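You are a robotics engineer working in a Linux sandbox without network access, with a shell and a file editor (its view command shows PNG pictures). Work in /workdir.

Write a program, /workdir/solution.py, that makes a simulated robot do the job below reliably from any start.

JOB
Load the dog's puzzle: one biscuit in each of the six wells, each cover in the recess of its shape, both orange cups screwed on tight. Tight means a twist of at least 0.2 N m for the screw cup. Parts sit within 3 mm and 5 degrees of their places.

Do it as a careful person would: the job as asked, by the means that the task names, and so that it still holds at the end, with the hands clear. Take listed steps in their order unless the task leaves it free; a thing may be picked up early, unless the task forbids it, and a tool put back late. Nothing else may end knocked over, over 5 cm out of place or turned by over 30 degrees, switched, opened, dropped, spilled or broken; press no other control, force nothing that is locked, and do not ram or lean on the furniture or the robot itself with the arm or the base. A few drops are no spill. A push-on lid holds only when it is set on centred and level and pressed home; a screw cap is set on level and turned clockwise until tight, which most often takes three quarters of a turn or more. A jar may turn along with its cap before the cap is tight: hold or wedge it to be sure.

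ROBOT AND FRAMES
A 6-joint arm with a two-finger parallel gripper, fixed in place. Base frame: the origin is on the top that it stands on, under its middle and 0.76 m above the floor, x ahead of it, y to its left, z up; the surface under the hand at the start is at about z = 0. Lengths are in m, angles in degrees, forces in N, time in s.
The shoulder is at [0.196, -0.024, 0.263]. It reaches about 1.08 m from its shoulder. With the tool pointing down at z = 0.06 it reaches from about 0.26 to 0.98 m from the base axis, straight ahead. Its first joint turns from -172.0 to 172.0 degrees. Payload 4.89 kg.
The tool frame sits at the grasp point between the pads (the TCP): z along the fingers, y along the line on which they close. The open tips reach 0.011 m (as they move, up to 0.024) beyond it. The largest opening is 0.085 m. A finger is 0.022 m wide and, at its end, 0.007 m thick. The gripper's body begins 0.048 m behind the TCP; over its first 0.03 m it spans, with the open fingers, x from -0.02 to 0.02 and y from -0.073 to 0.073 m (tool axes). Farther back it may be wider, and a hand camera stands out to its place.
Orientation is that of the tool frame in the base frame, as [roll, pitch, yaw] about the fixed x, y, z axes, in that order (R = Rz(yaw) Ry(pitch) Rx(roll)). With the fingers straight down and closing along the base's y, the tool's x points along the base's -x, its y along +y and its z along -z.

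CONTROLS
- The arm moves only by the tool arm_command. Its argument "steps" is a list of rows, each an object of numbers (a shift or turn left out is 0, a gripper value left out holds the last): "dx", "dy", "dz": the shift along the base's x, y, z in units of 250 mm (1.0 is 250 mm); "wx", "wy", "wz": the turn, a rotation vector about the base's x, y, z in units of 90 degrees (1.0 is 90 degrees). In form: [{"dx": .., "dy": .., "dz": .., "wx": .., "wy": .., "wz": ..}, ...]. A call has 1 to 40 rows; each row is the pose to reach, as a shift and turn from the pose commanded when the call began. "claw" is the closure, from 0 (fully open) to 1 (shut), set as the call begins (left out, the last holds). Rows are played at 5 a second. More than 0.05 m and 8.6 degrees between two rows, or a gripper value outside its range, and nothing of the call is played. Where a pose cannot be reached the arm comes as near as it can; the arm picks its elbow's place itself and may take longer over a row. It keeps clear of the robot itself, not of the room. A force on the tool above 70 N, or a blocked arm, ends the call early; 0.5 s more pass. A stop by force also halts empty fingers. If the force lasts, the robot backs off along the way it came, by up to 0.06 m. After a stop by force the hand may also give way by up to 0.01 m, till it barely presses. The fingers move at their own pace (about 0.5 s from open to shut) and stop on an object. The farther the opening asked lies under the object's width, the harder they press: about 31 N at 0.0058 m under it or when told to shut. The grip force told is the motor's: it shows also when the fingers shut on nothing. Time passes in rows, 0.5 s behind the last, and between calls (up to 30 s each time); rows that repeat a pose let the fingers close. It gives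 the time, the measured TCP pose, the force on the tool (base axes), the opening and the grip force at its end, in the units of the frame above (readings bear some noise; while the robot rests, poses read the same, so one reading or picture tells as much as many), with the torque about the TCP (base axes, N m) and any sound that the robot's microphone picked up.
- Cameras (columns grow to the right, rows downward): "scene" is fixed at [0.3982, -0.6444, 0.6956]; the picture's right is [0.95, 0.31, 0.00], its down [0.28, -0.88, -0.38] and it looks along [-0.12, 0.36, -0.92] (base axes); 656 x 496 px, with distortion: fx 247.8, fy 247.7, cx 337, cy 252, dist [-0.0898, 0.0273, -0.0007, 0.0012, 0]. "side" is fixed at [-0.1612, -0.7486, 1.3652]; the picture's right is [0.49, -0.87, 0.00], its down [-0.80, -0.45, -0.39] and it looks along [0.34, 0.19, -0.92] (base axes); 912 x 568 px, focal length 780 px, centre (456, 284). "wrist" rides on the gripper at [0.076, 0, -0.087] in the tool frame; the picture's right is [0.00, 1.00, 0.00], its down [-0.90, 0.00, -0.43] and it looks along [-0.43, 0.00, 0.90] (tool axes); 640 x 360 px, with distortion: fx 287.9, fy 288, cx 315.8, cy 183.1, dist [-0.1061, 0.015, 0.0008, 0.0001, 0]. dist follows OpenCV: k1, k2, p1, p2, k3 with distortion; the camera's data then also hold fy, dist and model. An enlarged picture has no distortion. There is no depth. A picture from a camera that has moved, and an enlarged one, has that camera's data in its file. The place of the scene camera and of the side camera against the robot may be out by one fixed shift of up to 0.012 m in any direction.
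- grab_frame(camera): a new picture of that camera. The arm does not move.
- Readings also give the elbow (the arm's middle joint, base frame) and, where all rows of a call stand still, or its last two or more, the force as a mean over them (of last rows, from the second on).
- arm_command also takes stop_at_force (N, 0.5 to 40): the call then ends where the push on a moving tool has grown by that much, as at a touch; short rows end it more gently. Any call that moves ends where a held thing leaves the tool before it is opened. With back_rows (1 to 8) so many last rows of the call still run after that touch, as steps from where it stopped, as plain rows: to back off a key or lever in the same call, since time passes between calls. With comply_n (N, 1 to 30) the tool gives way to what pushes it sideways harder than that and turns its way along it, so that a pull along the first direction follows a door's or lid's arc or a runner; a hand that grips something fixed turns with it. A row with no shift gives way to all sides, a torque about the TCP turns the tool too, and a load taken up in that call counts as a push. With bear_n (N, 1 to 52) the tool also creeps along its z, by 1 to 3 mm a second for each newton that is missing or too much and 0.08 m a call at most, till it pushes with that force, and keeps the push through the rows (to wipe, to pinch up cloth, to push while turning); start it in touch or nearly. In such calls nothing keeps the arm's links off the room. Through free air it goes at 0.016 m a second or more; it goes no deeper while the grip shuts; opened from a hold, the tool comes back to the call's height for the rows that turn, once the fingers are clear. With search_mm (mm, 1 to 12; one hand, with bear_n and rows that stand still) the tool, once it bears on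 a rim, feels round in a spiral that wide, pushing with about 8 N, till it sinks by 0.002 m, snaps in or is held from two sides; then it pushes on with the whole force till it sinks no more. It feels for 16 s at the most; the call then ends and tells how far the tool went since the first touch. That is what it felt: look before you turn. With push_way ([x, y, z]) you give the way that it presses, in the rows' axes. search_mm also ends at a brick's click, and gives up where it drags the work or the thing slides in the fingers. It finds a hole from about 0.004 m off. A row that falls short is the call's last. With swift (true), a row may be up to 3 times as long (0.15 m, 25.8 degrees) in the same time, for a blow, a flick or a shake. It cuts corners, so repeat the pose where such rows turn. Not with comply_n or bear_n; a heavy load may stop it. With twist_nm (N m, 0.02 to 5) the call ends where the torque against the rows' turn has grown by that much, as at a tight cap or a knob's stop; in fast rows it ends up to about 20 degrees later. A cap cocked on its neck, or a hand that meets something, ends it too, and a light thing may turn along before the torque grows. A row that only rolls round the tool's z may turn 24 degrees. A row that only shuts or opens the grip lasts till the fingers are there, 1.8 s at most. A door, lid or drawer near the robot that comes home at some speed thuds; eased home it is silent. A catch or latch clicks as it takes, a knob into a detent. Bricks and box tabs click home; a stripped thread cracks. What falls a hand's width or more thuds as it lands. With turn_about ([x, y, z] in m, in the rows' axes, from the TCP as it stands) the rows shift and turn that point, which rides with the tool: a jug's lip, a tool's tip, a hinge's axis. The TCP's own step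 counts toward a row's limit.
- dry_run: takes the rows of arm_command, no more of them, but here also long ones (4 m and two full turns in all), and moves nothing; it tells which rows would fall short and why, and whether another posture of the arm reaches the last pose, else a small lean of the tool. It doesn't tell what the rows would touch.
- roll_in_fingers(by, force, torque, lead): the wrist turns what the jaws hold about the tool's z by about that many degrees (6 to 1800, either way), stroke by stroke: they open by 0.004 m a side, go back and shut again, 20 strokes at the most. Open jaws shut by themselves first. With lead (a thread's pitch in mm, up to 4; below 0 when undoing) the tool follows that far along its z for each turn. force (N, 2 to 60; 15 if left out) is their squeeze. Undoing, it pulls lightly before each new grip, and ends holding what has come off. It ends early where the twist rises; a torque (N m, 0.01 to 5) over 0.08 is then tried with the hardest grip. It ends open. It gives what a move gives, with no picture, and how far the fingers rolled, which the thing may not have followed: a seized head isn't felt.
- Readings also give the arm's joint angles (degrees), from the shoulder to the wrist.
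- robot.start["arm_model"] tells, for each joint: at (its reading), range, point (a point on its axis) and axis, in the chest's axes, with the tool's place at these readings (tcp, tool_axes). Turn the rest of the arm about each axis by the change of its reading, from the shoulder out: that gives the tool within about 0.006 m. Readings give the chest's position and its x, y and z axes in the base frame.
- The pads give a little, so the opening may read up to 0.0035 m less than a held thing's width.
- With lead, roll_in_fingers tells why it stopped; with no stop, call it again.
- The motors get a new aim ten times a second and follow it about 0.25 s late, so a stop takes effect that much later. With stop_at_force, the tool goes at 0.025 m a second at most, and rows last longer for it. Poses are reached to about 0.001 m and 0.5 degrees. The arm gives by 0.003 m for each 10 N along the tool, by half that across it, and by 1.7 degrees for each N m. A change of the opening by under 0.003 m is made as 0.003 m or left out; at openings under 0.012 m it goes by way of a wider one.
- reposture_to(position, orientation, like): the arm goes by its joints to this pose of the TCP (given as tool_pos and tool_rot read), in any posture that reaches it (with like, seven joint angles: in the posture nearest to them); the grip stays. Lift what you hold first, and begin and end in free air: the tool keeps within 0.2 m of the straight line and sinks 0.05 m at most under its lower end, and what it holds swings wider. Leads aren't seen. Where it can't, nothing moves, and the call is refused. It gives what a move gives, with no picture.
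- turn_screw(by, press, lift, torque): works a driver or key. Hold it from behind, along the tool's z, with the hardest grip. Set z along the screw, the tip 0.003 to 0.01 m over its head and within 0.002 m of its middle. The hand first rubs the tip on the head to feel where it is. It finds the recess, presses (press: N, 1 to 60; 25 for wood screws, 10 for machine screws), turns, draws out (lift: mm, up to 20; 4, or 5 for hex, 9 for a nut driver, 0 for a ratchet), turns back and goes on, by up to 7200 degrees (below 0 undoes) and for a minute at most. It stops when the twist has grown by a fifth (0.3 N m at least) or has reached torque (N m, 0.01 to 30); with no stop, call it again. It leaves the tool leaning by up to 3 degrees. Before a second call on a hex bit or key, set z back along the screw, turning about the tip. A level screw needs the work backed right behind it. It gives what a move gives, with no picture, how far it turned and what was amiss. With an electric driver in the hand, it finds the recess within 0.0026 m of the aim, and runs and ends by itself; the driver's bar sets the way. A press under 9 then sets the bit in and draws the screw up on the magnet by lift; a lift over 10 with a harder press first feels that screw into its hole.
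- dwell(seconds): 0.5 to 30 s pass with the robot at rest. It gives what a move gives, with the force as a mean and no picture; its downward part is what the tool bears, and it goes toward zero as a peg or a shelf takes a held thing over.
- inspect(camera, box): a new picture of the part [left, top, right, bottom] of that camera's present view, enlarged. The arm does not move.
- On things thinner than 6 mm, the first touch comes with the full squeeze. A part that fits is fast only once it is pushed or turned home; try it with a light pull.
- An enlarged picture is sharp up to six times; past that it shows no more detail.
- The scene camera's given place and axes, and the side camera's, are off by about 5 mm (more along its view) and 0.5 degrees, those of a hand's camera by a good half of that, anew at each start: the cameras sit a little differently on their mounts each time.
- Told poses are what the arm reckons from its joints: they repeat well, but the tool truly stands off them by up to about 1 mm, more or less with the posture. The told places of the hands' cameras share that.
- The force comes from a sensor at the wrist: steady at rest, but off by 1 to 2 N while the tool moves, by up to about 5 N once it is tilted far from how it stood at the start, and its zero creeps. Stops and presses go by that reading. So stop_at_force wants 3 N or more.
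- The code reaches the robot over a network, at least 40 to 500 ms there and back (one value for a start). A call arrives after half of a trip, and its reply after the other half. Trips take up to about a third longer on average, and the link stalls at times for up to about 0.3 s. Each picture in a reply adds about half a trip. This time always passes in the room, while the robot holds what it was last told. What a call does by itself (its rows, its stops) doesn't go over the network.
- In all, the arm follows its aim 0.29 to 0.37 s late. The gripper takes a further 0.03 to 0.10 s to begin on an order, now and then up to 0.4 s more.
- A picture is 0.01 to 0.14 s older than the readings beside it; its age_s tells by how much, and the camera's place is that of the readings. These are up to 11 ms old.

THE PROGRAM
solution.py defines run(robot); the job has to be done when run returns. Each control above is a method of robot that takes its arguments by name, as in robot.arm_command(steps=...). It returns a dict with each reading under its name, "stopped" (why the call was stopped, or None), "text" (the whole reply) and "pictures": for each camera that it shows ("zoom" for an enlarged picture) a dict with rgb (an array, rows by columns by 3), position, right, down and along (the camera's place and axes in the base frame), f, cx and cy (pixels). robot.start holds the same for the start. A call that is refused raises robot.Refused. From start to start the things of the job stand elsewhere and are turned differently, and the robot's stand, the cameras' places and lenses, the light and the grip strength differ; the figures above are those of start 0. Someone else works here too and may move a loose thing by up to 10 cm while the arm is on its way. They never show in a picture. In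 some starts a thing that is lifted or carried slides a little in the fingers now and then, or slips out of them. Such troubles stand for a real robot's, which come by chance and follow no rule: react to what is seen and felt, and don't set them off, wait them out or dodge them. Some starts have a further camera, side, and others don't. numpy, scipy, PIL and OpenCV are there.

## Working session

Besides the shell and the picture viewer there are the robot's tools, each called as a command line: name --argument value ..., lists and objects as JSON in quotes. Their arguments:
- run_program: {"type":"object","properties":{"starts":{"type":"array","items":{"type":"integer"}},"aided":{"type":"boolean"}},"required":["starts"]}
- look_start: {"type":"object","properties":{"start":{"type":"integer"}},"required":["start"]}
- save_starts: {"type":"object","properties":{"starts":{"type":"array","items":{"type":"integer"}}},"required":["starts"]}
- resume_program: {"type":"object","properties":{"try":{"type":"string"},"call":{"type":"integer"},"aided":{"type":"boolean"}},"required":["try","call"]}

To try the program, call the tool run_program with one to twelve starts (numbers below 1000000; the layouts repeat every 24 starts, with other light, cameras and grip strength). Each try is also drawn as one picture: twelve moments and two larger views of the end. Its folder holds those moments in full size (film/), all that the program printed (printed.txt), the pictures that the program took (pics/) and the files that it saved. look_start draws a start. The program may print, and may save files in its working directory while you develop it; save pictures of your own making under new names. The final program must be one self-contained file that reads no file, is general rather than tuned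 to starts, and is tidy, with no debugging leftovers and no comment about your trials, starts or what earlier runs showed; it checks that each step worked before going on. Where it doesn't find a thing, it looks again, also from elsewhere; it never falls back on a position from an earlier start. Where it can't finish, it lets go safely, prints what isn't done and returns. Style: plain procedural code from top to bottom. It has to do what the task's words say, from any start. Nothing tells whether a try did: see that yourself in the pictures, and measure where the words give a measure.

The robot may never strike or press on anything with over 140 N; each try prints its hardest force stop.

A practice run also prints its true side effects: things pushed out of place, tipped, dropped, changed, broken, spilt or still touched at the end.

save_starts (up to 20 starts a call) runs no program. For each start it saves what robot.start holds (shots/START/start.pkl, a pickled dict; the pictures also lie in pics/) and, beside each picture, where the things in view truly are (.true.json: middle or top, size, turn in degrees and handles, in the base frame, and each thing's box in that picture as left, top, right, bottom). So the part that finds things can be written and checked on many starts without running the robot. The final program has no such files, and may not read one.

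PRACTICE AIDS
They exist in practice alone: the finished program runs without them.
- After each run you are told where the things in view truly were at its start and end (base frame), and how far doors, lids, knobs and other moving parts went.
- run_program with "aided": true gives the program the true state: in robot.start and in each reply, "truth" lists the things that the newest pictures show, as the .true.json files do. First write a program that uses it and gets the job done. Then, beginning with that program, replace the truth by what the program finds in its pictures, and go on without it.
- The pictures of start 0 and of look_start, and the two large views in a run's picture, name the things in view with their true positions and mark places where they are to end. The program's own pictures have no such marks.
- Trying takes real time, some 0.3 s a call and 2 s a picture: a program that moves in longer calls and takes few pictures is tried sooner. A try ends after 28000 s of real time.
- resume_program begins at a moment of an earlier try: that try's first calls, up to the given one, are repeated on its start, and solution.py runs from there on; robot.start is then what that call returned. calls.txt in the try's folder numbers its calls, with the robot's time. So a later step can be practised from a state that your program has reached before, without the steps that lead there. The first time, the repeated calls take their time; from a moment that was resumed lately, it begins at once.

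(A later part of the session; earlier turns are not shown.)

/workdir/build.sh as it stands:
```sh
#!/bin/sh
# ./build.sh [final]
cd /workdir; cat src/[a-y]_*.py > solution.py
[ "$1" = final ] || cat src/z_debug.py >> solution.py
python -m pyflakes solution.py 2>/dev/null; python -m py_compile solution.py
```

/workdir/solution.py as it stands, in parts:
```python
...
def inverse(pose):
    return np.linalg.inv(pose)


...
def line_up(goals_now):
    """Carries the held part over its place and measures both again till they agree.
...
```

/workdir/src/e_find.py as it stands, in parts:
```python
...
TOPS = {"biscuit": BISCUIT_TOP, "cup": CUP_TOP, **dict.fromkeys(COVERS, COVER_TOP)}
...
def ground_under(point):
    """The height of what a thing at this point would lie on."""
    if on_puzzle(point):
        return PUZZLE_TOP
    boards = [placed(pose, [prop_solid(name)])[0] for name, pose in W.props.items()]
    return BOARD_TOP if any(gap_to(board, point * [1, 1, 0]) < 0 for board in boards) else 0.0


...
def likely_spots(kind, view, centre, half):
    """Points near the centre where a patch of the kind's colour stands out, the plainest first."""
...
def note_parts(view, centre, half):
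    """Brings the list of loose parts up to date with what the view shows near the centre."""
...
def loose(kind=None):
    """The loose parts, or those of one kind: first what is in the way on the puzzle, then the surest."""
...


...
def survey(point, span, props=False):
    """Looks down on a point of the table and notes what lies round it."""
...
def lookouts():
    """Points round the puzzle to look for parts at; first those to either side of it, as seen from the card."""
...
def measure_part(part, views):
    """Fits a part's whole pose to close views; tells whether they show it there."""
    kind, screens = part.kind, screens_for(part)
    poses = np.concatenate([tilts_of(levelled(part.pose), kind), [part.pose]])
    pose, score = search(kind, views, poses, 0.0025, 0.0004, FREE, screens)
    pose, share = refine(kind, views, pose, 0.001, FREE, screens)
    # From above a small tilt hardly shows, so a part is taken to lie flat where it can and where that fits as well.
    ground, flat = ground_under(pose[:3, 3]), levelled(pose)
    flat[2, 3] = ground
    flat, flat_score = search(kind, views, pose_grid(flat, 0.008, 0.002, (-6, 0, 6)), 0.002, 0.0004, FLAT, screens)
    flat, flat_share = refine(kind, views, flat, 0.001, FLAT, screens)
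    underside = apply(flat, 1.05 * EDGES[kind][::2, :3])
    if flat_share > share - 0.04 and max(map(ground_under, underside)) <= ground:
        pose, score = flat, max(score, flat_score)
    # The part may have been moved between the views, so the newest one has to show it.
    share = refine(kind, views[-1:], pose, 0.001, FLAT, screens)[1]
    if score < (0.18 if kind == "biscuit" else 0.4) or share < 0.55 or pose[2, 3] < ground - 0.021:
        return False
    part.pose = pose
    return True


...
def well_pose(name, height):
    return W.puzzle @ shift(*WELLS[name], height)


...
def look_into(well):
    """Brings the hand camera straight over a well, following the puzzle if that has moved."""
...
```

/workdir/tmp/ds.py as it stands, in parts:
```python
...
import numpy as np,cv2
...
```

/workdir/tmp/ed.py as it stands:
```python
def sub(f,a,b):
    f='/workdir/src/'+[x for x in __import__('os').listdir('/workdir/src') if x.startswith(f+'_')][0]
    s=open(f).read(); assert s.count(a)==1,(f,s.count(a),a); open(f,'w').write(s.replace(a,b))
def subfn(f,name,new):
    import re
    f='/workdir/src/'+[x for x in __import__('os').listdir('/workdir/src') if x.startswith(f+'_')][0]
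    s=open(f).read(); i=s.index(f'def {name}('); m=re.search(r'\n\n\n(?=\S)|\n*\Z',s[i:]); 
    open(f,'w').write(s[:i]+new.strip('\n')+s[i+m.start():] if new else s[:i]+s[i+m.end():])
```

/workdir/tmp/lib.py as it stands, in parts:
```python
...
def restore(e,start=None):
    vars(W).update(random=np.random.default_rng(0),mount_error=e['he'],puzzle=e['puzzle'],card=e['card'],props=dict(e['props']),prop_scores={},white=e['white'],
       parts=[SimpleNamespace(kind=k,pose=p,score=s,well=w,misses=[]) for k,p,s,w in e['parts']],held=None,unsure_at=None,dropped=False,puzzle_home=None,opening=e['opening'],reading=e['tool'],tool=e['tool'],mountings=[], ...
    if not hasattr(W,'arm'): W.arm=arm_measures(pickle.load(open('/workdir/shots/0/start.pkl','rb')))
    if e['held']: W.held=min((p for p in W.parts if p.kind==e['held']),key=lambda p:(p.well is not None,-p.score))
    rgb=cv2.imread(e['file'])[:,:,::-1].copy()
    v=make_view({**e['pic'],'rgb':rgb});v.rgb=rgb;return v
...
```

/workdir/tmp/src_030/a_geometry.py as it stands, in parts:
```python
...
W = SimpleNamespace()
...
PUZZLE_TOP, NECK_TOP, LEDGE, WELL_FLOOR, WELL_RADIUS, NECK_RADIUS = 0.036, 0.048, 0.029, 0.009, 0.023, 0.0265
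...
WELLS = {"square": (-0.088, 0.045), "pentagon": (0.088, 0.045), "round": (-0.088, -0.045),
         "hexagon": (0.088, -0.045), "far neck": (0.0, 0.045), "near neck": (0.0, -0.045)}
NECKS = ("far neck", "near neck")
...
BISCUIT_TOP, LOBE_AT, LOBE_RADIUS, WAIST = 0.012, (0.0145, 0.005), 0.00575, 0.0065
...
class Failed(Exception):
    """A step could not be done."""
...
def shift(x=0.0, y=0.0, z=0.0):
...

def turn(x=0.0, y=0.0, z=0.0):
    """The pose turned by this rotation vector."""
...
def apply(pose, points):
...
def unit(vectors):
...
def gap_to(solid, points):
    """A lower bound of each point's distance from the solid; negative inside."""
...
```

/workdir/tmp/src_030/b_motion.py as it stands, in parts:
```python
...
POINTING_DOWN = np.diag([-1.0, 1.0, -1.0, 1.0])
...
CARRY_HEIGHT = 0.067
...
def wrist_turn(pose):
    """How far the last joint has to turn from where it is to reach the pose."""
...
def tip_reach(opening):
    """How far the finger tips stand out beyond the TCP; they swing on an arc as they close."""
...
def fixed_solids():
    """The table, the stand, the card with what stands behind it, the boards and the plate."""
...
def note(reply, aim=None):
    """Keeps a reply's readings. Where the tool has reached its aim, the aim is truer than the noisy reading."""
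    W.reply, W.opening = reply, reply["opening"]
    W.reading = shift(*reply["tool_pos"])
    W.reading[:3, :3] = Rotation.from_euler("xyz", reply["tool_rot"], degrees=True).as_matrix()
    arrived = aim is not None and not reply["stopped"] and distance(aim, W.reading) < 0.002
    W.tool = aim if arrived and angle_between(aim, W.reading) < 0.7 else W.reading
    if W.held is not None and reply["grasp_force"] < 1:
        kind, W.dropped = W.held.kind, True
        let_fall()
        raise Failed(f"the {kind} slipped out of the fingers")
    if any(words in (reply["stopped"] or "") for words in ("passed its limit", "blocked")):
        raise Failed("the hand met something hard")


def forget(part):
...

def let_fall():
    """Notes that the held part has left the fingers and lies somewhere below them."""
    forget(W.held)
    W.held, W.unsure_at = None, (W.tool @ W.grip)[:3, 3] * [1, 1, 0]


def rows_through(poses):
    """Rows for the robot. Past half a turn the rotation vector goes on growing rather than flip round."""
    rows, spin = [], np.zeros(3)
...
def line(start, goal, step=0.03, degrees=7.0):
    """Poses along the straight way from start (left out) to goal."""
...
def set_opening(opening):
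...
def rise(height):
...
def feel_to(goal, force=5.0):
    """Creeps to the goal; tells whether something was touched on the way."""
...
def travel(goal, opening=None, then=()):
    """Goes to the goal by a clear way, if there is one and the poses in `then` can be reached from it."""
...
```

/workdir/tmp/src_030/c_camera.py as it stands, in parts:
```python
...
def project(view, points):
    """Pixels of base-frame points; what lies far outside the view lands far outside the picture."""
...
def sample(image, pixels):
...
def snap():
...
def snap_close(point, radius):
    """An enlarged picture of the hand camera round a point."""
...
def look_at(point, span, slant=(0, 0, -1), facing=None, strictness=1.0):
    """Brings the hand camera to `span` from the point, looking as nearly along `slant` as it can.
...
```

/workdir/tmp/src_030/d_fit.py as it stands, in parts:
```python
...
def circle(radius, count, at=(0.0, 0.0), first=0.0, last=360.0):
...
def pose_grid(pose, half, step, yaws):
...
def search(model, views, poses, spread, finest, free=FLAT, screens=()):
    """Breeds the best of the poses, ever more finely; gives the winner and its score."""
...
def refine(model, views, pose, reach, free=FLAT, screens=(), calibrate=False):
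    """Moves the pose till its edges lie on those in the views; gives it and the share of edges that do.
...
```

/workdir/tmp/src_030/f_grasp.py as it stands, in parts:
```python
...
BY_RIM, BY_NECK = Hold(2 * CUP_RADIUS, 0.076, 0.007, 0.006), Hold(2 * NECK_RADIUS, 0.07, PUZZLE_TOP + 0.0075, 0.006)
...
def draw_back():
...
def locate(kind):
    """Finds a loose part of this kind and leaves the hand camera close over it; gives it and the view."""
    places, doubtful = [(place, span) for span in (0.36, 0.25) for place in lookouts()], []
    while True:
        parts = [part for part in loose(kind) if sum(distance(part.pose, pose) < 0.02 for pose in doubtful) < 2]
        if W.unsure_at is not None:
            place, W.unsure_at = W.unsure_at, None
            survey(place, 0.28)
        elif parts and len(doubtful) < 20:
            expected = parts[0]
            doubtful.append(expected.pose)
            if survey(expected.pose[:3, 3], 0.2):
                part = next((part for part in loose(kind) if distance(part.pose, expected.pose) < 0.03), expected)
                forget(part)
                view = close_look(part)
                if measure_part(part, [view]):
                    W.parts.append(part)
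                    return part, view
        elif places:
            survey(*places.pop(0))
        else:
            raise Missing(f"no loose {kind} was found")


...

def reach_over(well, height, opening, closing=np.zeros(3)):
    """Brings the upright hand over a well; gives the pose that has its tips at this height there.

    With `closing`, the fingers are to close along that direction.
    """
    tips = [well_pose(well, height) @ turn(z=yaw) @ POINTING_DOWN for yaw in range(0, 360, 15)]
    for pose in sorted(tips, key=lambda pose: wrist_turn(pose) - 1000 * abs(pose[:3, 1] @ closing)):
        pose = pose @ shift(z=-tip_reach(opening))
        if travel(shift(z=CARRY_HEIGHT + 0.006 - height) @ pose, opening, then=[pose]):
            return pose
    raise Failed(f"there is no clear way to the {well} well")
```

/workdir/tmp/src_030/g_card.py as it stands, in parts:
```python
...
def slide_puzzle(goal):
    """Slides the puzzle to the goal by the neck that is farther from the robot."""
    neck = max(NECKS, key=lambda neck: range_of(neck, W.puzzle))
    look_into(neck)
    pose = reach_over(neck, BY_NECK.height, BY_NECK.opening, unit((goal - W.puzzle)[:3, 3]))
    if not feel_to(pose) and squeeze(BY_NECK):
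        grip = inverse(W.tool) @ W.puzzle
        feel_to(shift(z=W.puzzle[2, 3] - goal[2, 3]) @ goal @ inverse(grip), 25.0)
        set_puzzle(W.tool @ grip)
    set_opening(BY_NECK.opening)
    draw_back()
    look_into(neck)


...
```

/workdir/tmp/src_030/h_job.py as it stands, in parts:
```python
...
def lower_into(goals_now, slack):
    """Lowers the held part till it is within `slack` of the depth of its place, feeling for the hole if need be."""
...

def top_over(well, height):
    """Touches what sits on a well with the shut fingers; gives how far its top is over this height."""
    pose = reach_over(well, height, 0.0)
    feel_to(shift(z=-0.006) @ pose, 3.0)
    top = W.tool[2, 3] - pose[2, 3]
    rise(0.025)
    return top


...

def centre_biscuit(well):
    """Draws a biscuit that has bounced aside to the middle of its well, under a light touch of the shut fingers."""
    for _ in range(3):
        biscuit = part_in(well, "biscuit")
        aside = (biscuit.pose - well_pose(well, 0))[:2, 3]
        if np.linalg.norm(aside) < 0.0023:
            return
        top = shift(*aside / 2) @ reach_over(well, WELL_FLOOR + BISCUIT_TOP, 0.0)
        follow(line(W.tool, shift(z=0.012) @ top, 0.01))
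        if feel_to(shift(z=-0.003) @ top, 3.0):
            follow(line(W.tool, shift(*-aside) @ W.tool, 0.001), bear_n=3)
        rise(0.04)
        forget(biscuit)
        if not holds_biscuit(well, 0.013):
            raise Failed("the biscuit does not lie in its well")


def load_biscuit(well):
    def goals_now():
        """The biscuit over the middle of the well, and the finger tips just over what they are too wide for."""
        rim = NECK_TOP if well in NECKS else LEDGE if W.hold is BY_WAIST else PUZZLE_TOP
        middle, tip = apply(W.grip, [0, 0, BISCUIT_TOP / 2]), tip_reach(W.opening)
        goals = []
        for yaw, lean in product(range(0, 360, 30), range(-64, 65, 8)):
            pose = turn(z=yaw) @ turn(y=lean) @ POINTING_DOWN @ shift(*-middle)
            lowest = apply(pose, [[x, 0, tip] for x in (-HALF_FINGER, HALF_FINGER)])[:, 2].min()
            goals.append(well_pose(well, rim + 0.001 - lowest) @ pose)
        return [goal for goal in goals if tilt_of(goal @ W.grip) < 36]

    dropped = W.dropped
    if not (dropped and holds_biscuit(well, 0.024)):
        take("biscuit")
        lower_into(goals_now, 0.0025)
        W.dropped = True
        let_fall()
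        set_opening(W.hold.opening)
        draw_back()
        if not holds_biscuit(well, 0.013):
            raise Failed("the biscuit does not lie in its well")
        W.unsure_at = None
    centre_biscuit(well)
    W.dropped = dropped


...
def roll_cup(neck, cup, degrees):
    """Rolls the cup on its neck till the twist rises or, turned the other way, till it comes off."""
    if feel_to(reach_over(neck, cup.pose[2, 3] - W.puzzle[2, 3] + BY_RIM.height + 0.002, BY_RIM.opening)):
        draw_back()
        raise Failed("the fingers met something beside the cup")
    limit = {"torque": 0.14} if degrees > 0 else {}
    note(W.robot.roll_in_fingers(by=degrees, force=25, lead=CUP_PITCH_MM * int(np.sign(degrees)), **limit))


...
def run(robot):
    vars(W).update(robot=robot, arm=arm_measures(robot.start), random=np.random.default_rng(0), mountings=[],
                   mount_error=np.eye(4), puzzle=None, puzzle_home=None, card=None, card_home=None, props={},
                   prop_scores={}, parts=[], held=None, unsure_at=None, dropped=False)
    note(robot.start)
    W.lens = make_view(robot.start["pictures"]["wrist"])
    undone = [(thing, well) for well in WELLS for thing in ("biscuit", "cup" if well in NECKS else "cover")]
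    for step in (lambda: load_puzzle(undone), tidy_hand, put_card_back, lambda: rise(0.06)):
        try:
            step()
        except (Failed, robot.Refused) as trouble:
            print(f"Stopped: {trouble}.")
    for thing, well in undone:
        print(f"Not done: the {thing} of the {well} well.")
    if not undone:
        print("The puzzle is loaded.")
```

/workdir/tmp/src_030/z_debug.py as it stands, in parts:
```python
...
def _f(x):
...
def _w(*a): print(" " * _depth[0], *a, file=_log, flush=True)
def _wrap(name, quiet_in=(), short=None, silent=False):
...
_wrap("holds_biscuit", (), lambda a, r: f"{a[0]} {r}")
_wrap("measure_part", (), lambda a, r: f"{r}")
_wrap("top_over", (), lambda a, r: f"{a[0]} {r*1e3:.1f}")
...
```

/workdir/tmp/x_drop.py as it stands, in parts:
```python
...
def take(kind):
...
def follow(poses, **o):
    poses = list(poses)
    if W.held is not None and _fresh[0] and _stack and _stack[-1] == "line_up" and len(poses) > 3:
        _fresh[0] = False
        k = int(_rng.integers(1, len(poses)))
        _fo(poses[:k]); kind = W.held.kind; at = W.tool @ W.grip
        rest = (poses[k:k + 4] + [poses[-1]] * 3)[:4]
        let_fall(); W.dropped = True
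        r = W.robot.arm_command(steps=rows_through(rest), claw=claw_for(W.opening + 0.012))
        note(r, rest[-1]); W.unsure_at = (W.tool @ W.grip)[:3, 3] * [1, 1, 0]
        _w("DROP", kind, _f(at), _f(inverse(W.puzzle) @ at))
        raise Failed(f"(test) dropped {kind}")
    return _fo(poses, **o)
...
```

```bash
cd /workdir; for s in 49 53 59; do echo == $s; grep -E 'DROP|FAILED|holds_biscuit|load_biscuit|approach|refine sunk' runs/030_start$s/log.txt | cut -c1-130 | head -48; done; cat runs/030_start49/printed.txt | head -5
```

```text
== 49
 [151s #70] load_biscuit pentagon
   approach (ends,<164.0 -305.9 37.6 y-130.4 t0.0>) [ -95.7    0.3    0.     0.     0.  -145.3]
   approach (ends,<164.2 -306.0 37.6 y-130.4 t0.0>) [ -95.7    0.3    0.     0.    -0.  -145.3]
   DROP biscuit <579.1 -331.3 67.8 y178.8 t0.0> <67.6 35.0 67.8 y178.4 t0.0>
   FAILED line_up (test) dropped biscuit
 [182s #85] load_biscuit pentagon
   refine sunk biscuit (<605.9 -322.3 8.4 y161.3 t0.0>,0.5441)
  holds_biscuit pentagon False
    FAILED approach there is no clear way to take the biscuit
 [204s #103] load_biscuit pentagon
   refine sunk biscuit (<606.2 -322.8 8.7 y160.6 t0.0>,0.5735)
  holds_biscuit pentagon False
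   approach (ends,<111.1 -328.0 38.9 y-173.8 t8.0>) [ -99.     0.3    0.    -2.1   -7.7 -105.3]
   approach (ends,<111.1 -327.8 38.9 y-173.9 t8.0>) [ -99.     0.3    0.    -2.1   -7.7 -105.2]
   DROP biscuit <410.7 -395.0 65.6 y132.3 t0.0> <-101.0 -27.3 65.9 y131.9 t0.0>
   FAILED line_up (test) dropped biscuit
 [248s #126] load_biscuit pentagon
   refine sunk biscuit (<601.6 -321.1 8.4 y156.3 t0.0>,0.5294)
  holds_biscuit pentagon False
   approach (ends,<116.2 -413.8 37.6 y-138.6 t0.0>) [-101.     0.4    0.     0.    -0.  -142.4]
   approach (ends,<116.2 -414.0 37.6 y-138.6 t0.0>) [-101.     0.4    0.     0.    -0.  -142.4]
   refine sunk biscuit (<597.7 -318.6 8.6 y5.9 t0.0>,0.5735)
  holds_biscuit pentagon False
  FAILED load_biscuit the biscuit does not lie in its well
 [307s #166] load_biscuit pentagon
   refine sunk biscuit (<597.6 -318.6 8.4 y7.0 t0.0>,0.5588)
  holds_biscuit pentagon False
    FAILED approach there is no clear way to take the biscuit
 [331s #184] load_biscuit pentagon
   refine sunk biscuit (<598.0 -318.8 8.6 y6.7 t0.0>,0.5441)
  holds_biscuit pentagon False
   approach (ends,<269.2 -492.5 27.6 y110.5 t0.0>) [-81.5   0.5   0.    0.    0.  -12. ]
   approach (ends,<269.2 -492.3 27.6 y110.5 t0.0>) [-81.5   0.5   0.    0.   -0.  -12. ]
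   DROP biscuit <559.7 -358.6 67.2 y55.1 t0.0> <48.5 8.0 67.6 y54.7 t0.0>
   FAILED line_up (test) dropped biscuit
 [368s #207] load_biscuit pentagon
   refine sunk biscuit (<598.1 -318.8 8.6 y6.7 t0.0>,0.6029)
  holds_biscuit pentagon True
   refine sunk biscuit (<599.7 -321.4 8.6 y6.5 t0.0>,0.6176)
  holds_biscuit pentagon True
 [386s #222] load_biscuit hexagon
  holds_biscuit hexagon False
   approach (ends,<559.6 -357.0 63.6 y134.2 t0.0>) [-48.2   0.6   0.1  -0.    0.   -2.4]
   approach (ends,<559.2 -356.9 63.6 y134.1 t0.0>) [-48.2   0.6   0.1   0.    0.   -2.3]
   refine sunk biscuit (<600.1 -411.1 8.8 y33.7 t0.0>,0.8235)
  holds_biscuit hexagon True
 [430s #254] load_biscuit far neck
  holds_biscuit far neck False
== 53
 [56s #27] load_biscuit square
   approach (ends,<251.2 -87.0 37.1 y127.9 t24.0>) [-59.7   0.2   0.   23.8  -3.1  -6.9]
   approach (ends,<251.2 -87.0 37.1 y127.9 t24.0>) [-59.7   0.2   0.   23.8  -3.1  -6.9]
   DROP biscuit <328.8 -508.2 67.2 y10.0 t0.1> <-65.7 -30.1 67.2 y-145.1 t0.1>
   FAILED line_up (test) dropped biscuit
 [84s #42] load_biscuit square
  holds_biscuit square False
   approach (ends,<382.2 -162.5 37.6 y-139.2 t0.0>) [-48.6   0.3   0.   -0.    0.  -89.4]
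   approach (ends,<381.9 -162.5 37.6 y-139.1 t0.0>) [-48.6   0.3   0.    0.   -0.  -89.5]
   DROP biscuit <390.1 -394.0 65.4 y110.9 t0.0> <-73.1 -159.6 65.6 y-44.0 t0.0>
   FAILED line_up (test) dropped biscuit
 [119s #64] load_biscuit square
  holds_biscuit square False
   approach (ends,<413.9 -84.4 37.6 y-75.3 t0.0>) [ -35.1    0.3    0.     0.    -0.  -139.7]
   approach (ends,<413.7 -84.6 37.6 y-75.4 t0.0>) [ -35.1    0.3    0.    -0.     0.  -139.7]
   refine sunk biscuit (<317.7 -587.6 9.2 y170.7 t0.0>,0.7941)
  holds_biscuit square True
 [167s #96] load_biscuit far neck
  holds_biscuit far neck False
   approach (ends,<388.8 -393.9 27.6 y-149.5 t0.0>) [-65.3   0.5   0.    0.    0.  -95.8]
   approach (ends,<388.7 -394.0 27.6 y-149.5 t0.0>) [-65.3   0.5   0.    0.   -0.  -95.8]
   DROP biscuit <282.5 -514.4 66.5 y101.5 t0.0> <-26.4 -4.6 66.2 y-53.7 t0.0>
   FAILED line_up (test) dropped biscuit
 [193s #115] load_biscuit far neck
  holds_biscuit far neck False
   approach (waist,<283.9 -513.9 68.3 y94.2 t0.0>) [-80.3   0.5   0.1   0.    0.    5.5]
   approach (waist,<284.0 -514.0 68.3 y94.4 t0.0>) [-80.3   0.5   0.1   0.   -0.    5.3]
   refine sunk biscuit (<238.4 -549.2 9.0 y-81.3 t0.0>,0.3529)
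  holds_biscuit far neck True
 [236s #149] load_biscuit pentagon
  holds_biscuit pentagon False
   approach (ends,<325.9 -263.5 37.6 y149.2 t0.0>) [-65.7   0.3   0.    0.    0.  -34.9]
   approach (ends,<325.8 -263.4 37.6 y149.2 t0.0>) [-65.7   0.3   0.    0.   -0.  -34.9]
   refine sunk biscuit (<157.8 -511.4 8.9 y-140.0 t0.0>,0.8235)
  holds_biscuit pentagon True
 [276s #178] load_biscuit round
   refine sunk biscuit (<357.7 -503.6 8.9 y-53.2 t0.0>,0.4706)
  holds_biscuit round True
   refine sunk biscuit (<356.7 -502.9 9.1 y-54.8 t0.0>,0.4853)
  holds_biscuit round True
 [297s #198] load_biscuit near neck
  holds_biscuit near neck False
   approach (corners,<226.6 -147.7 31.5 y-163.3 t37.2>) [-40.5   0.2   0.   14.1 -34.8 -55.5]
   approach (corners,<226.9 -147.6 30.9 y-163.3 t37.7>) [-40.2   0.2   0.   14.7 -35.1 -54.9]
   DROP biscuit <289.9 -294.3 69.1 y125.0 t9.8> <60.1 -207.5 69.4 y-30.0 t9.8>
   FAILED line_up (test) dropped biscuit
 [331s #220] load_biscuit near neck
  holds_biscuit near neck False
== 59
 [70s #29] load_biscuit hexagon
   approach (ends,<393.7 22.8 37.6 y147.2 t0.0>) [-19.7   0.3   0.    0.   -0.   13.1]
   approach (ends,<393.6 22.9 37.6 y147.3 t0.0>) [-19.7   0.3   0.    0.    0.   13. ]
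   DROP biscuit <549.3 77.3 65.2 y66.7 t0.0> <-77.9 -32.7 65.2 y21.6 t0.0>
   FAILED line_up (test) dropped biscuit
 [98s #44] load_biscuit hexagon
  holds_biscuit hexagon False
   approach (ends,<357.0 -37.5 37.6 y153.5 t0.0>) [-33.8   0.3   0.    0.    0.   -7.2]
   approach (ends,<356.9 -37.4 37.6 y153.5 t0.0>) [-33.8   0.3   0.   -0.    0.   -7.2]
   DROP biscuit <617.2 99.4 66.7 y96.1 t0.0> <-14.3 -65.2 67.0 y50.9 t0.0>
   FAILED line_up (test) dropped biscuit
 [136s #66] load_biscuit hexagon
  holds_biscuit hexagon False
   approach (ends,<624.6 83.7 70.9 y-160.4 t28.5>) [-13.7   0.5   0.1  21.2  19.5 -35.3]
   approach (ends,<624.8 83.0 71.9 y-160.5 t28.3>) [-13.7   0.5   0.1  21.1  19.4 -35.2]
   refine sunk biscuit (<674.9 185.6 8.7 y138.1 t0.0>,0.8235)
  holds_biscuit hexagon True
 [188s #101] load_biscuit pentagon
  holds_biscuit pentagon False
   approach (ends,<461.6 -0.7 37.6 y170.8 t0.0>) [-19.6   0.4   0.    0.   -0.  -10.4]
   approach (ends,<461.5 -0.6 37.6 y170.8 t0.0>) [-19.6   0.4   0.    0.    0.  -10.4]
   DROP biscuit <542.5 84.4 64.6 y91.5 t0.0> <-77.8 -22.6 65.0 y46.3 t0.0>
   FAILED line_up (test) dropped biscuit
 [218s #120] load_biscuit pentagon
  holds_biscuit pentagon False
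   approach (ends,<581.0 -46.2 28.9 y59.6 t8.0>) [-23.7   0.5   0.   -0.9   7.9  96.7]
   approach (ends,<581.1 -46.3 28.9 y59.5 t8.0>) [-23.8   0.5   0.   -0.9   7.9  96.8]
   DROP biscuit <616.5 194.2 67.2 y-172.4 t0.4> <52.4 2.1 67.7 y142.5 t0.4>
   FAILED line_up (test) dropped biscuit
 [257s #142] load_biscuit pentagon
  holds_biscuit pentagon False
   approach (ends,<617.9 194.1 64.9 y101.6 t8.0>) [ 2.7  0.6  0.1  1.2  7.9 81.1]
   approach (ends,<618.1 194.2 64.9 y101.5 t8.0>) [ 2.7  0.6  0.1  1.2  7.9 81.2]
   refine sunk biscuit (<611.9 250.1 8.6 y-162.7 t0.0>,0.7206)
  holds_biscuit pentagon True
 [301s #174] load_biscuit near neck
  holds_biscuit near neck False
   approach (ends,<276.1 -201.4 27.6 y-10.3 t0.0>) [-69.9   0.3   0.    0.   -0.  120.3]
   approach (ends,<276.2 -201.5 27.6 y-10.3 t0.0>) [-69.9   0.3   0.    0.   -0.  120.4]
   DROP biscuit <509.2 -87.9 65.6 y113.4 t0.0> <-223.4 -121.2 65.9 y68.2 t0.0>
   FAILED line_up (test) dropped biscuit
 [338s #193] load_biscuit near neck
  holds_biscuit near neck False
   approach (ends,<518.4 -88.8 32.8 y15.3 t16.0>) [-22.5   0.5   0.   12.8  -9.7 143.3]
   approach (ends,<518.6 -88.7 32.8 y15.2 t16.0>) [-22.5   0.5   0.   12.8  -9.7 143.4]
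   DROP biscuit <538.3 -69.4 58.9 y108.2 t0.0> <-189.2 -128.7 59.3 y63.1 t0.0>
   FAILED line_up (test) dropped biscuit
 [372s #215] load_biscuit near neck
At the pentagon well: (test) dropped biscuit.
At the pentagon well: there is no clear way to take the biscuit.
At the pentagon well: (test) dropped biscuit.
At the pentagon well: the biscuit does not lie in its well.
At the pentagon well: there is no clear way to take the biscuit.
```

```bash
cd /workdir; cd tmp; python - <<'E'
from ed import *
subfn('f','reach_over','''
def reach_over(place, opening, closing=np.zeros(3)):
    """Brings the upright hand over a place; gives the pose that has its tips there.

    With `closing`, the fingers are to close along that direction.
    """
    tips = [place @ turn(z=yaw) @ POINTING_DOWN for yaw in range(0, 360, 15)]
    for pose in sorted(tips, key=lambda pose: wrist_turn(pose) - 1000 * abs(pose[:3, 1] @ closing)):
        pose = pose @ shift(z=-tip_reach(opening))
        if travel(shift(z=CARRY_HEIGHT + 0.006 - place[2, 3]) @ pose, opening, then=[pose]):
            return pose
    raise Failed("there is no clear way for the hand")


def touch(place, stroke=None):
    """Feels down to a place with the shut fingers; gives how far over it they met something, or else 0.

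    With `stroke`, what they met is drawn along that far under their light touch.
    """
    pose = reach_over(place, 0.0)
    met = feel_to(pose, 3.0)
    height = W.tool[2, 3] - pose[2, 3] if met else 0.0
    if met and stroke is not None:
        follow(line(W.tool, shift(*stroke) @ W.tool, 0.001), bear_n=3)
    rise(0.04)
    return height


def lay_down(kind, place):
    """A part that has fallen is not known by its shape while it stands on edge or leans on the puzzle.

    Draws what stands out near the place, with the part's colour, away from the puzzle so that it lies down.
    """
    if not look_at(place, 0.22):
        return
    view = snap()
    note_parts(view, place, 0.18)
    known = [part.pose for part in W.parts] + [well_pose(well, 0) for well in WELLS]
    for spot in likely_spots(kind, view, place, 0.12)[:4]:
        top = shift(*spot[:2], ground_under(spot) + TOPS[kind] + 0.003)
        if (min(np.linalg.norm((pose - top)[:2, 3]) for pose in known) > 0.028
                and min(gap_to(solid, top[:3, 3]) for solid in fixed_solids()) > 0.008):
            way = apply(turn(z=W.random.uniform(-45, 45)), unit((spot - W.puzzle[:3, 3]) * [1, 1, 0]))
            if touch(shift(*0.008 * way) @ top, 0.03 * way):
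                W.unsure_at = spot * [1, 1, 0]
                return
''')
sub('f','''    places, doubtful = [(place, span) for span in (0.36, 0.25) for place in lookouts()], []
''','''    places, doubtful = [(place, span) for span in (0.36, 0.25) for place in lookouts()], []
    falls = [place for fallen, place in W.falls if fallen == kind] * 4
''')
sub('f','''        elif places:
            survey(*places.pop(0))
''','''        elif falls and len(places) < 20:
            lay_down(kind, falls.pop())
        elif places:
            survey(*places.pop(0))
''')
sub('g','reach_over(neck, BY_NECK.height, BY_NECK.opening,','reach_over(well_pose(neck, BY_NECK.height), BY_NECK.opening,')
sub('b','''        kind, W.dropped = W.held.kind, True
        let_fall()
        raise Failed(f"the {kind} slipped out of the fingers")''','''        kind = W.held.kind
        let_fall()
        raise Failed(f"the {kind} slipped out of the fingers")''')
subfn('b','let_fall','''
def let_fall():
    """Notes that the held part has left the fingers and lies somewhere below them."""
    W.unsure_at = (W.tool @ W.grip)[:3, 3] * [1, 1, 0]
    W.falls.append((W.held.kind, W.unsure_at))
    forget(W.held)
    W.held = None
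''')
sub('e','pose[2, 3] < ground - 0.021','pose[2, 3] < ground - 0.01')
subfn('h','top_over','''
def top_over(well, height):
    """Touches what sits on a well; gives how far its top is over this height."""
    return touch(well_pose(well, height - 0.006)) - 0.006
''')
subfn('h','holds_biscuit','''
def biscuit_in(well, faintest):
    """Looks straight into a well; gives the biscuit that shows in it, or None.

    The floor of an empty well shows only soft shadows. A biscuit has small dark dots or, if it lies upside down,
    at least an outline sharper than `faintest`.
    """
    look_into(well)
    floor = well_pose(well, WELL_FLOOR)
    view = snap_close(floor[:3, 3], 0.034)
    x, y = np.meshgrid(*[np.linspace(-0.02, 0.02, 161)] * 2)
    grey = sample(view.image, project(view, apply(floor, np.dstack([x, y, np.full_like(x, BISCUIT_TOP)])))).mean(axis=2)
    dots = cv2.GaussianBlur(grey, (0, 0), 4) - cv2.GaussianBlur(grey, (0, 0), 2)
    edges = abs(cv2.GaussianBlur(grey, (0, 0), 3) - cv2.GaussianBlur(grey, (0, 0), 1.5))
    if dots[np.hypot(x, y) < 0.013].max() < 0.088 and np.percentile(edges[np.hypot(x, y) < 0.0175], 95) < faintest:
        return None
    pose, _ = search("sunk biscuit", [view], pose_grid(floor, 0.004, 0.001, range(0, 180, 4)), 0.0012, 0.0005)
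    share = refine("sunk biscuit", [view], pose, 0.001)[1]
    return SimpleNamespace(kind="biscuit", pose=pose, score=share, well=well, misses=[])


def clear_rim(well):
    """Feels round a well for a biscuit that stands out of it and draws that inward; tells whether there was one."""
    rim = well_pose(well, NECK_TOP + 0.002 if well in NECKS else LEDGE + 0.004)
    height, x, y = max((touch(shift(x, y) @ rim), x, y) for x, y in circle(0.013, 4)[0])
    if height:
        touch(shift(x, y) @ rim, (-x, -y))
    return bool(height)


def holds_biscuit(well, faintest):
    """Tells whether a biscuit lies in a well, once one that is caught on the rim or lies aside is in the middle."""
    for tries in range(6):
        biscuit = biscuit_in(well, faintest)
        if biscuit is None:
            return False
        middle = well_pose(well, WELL_FLOOR + BISCUIT_TOP - 0.003)
        if biscuit.score < 0.68:
            if clear_rim(well):
                continue
            if not touch(middle):
                return False
        aside = (biscuit.pose - middle)[:2, 3]
        if np.linalg.norm(aside) < 0.0023 or tries > 2:
            for part in loose("biscuit"):
                if np.linalg.norm((part.pose - middle)[:2, 3]) < 0.03:
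                    forget(part)
            W.parts.append(biscuit)
            return True
        touch(shift(*aside / 2) @ middle, -aside)
    raise Failed("the biscuit is caught on the rim of its well")
''')
subfn('h','centre_biscuit','')
sub('h','''    dropped = W.dropped
    if not (dropped and holds_biscuit(well, 0.024)):
        take("biscuit")
        lower_into(goals_now, 0.0025)
        W.dropped = True
        let_fall()
        set_opening(W.hold.opening)
        draw_back()
        if not holds_biscuit(well, 0.013):
            raise Failed("the biscuit does not lie in its well")
        W.unsure_at = None
    centre_biscuit(well)
    W.dropped = dropped
''','''    if W.falls and holds_biscuit(well, 0.024):
        return
    take("biscuit")
    lower_into(goals_now, 0.0025)
    let_fall()
    set_opening(W.hold.opening)
    draw_back()
    if not holds_biscuit(well, 0.013):
        raise Failed("the biscuit does not lie in its well")
    W.falls.pop()
    W.unsure_at = None
''')
sub('h','reach_over(neck, cup.pose[2, 3] - W.puzzle[2, 3] + BY_RIM.height + 0.002, BY_RIM.opening)','reach_over(well_pose(neck, cup.pose[2, 3] - W.puzzle[2, 3] + BY_RIM.height + 0.002), BY_RIM.opening)')
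sub('h','unsure_at=None, dropped=False)','unsure_at=None, falls=[])')
E
cd ..; sed -i 's/dropped=False/falls=[]/' tmp/lib.py; sed -i 's/let_fall(); W.dropped = True/let_fall()/' tmp/x_drop.py
grep -n "dropped" src/* tmp/x_drop.py; ./build.sh; awk 'length>120{print FILENAME": "FNR}' src/[a-y]*
```

```text
tmp/x_drop.py:19:        raise Failed(f"(test) dropped {kind}")
```

```bash
cd /workdir/tmp; python - <<'E'
from ed import *
sub('h','for tries in range(6):','for tries in range(8):')
sub('h','or tries > 2:','or tries > 4:')
E
cd ..; python - <<'E'
s=open('src/z_debug.py').read()
s=s.replace('''_wrap("measure_part"''','''def _true_near(p, r=0.045):
    return " ".join(f"[{t['name']} {(apply(inverse(p), t['centre']) * 1e3).round()} tilt {t.get('tilt')} z {t.get('foot_top_z')}]" for t in _truth.get("t", [])
                    if t["name"] not in ("dog puzzle", "leaflet") and "board" not in t["name"] and np.linalg.norm(np.array(t["centre"][:2]) - p[:2, 3]) < r)
_wrap("biscuit_in", (), lambda a, r: f"{a[0]} {r and round(r.score, 2)} {_true_near(well_pose(a[0], 0))}")
_wrap("touch", (), lambda a, r: f"{_f(a[0])} {_f(a[1]) if len(a) > 1 else ''} -> {r*1e3:.1f}")
_wrap("lay_down")
_wrap("measure_part"''')
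open('src/z_debug.py','w').write(s)
E
cat > tmp/x_jam.py <<'E'

_CAP[0] = 2500
_rng = np.random.default_rng()
def lower_into(goals_now, slack):
    goal = line_up(goals_now)
    a = _rng.uniform(0, 6.283); r = _rng.uniform(0.008, 0.02)
    rise(0.066 - (W.tool @ W.grip)[2, 3])
    follow(line(W.tool, shift(r * np.cos(a), r * np.sin(a)) @ W.tool, 0.01))
    _w("DROP", _f(inverse(W.puzzle) @ W.tool @ W.grip))
def fit_cover(k): pass
def screw_cup(k): pass
def put_card_back(): pass
E
./build.sh; cat tmp/x_jam.py >> solution.py; python -m py_compile solution.py
```

```text
(no output)
```

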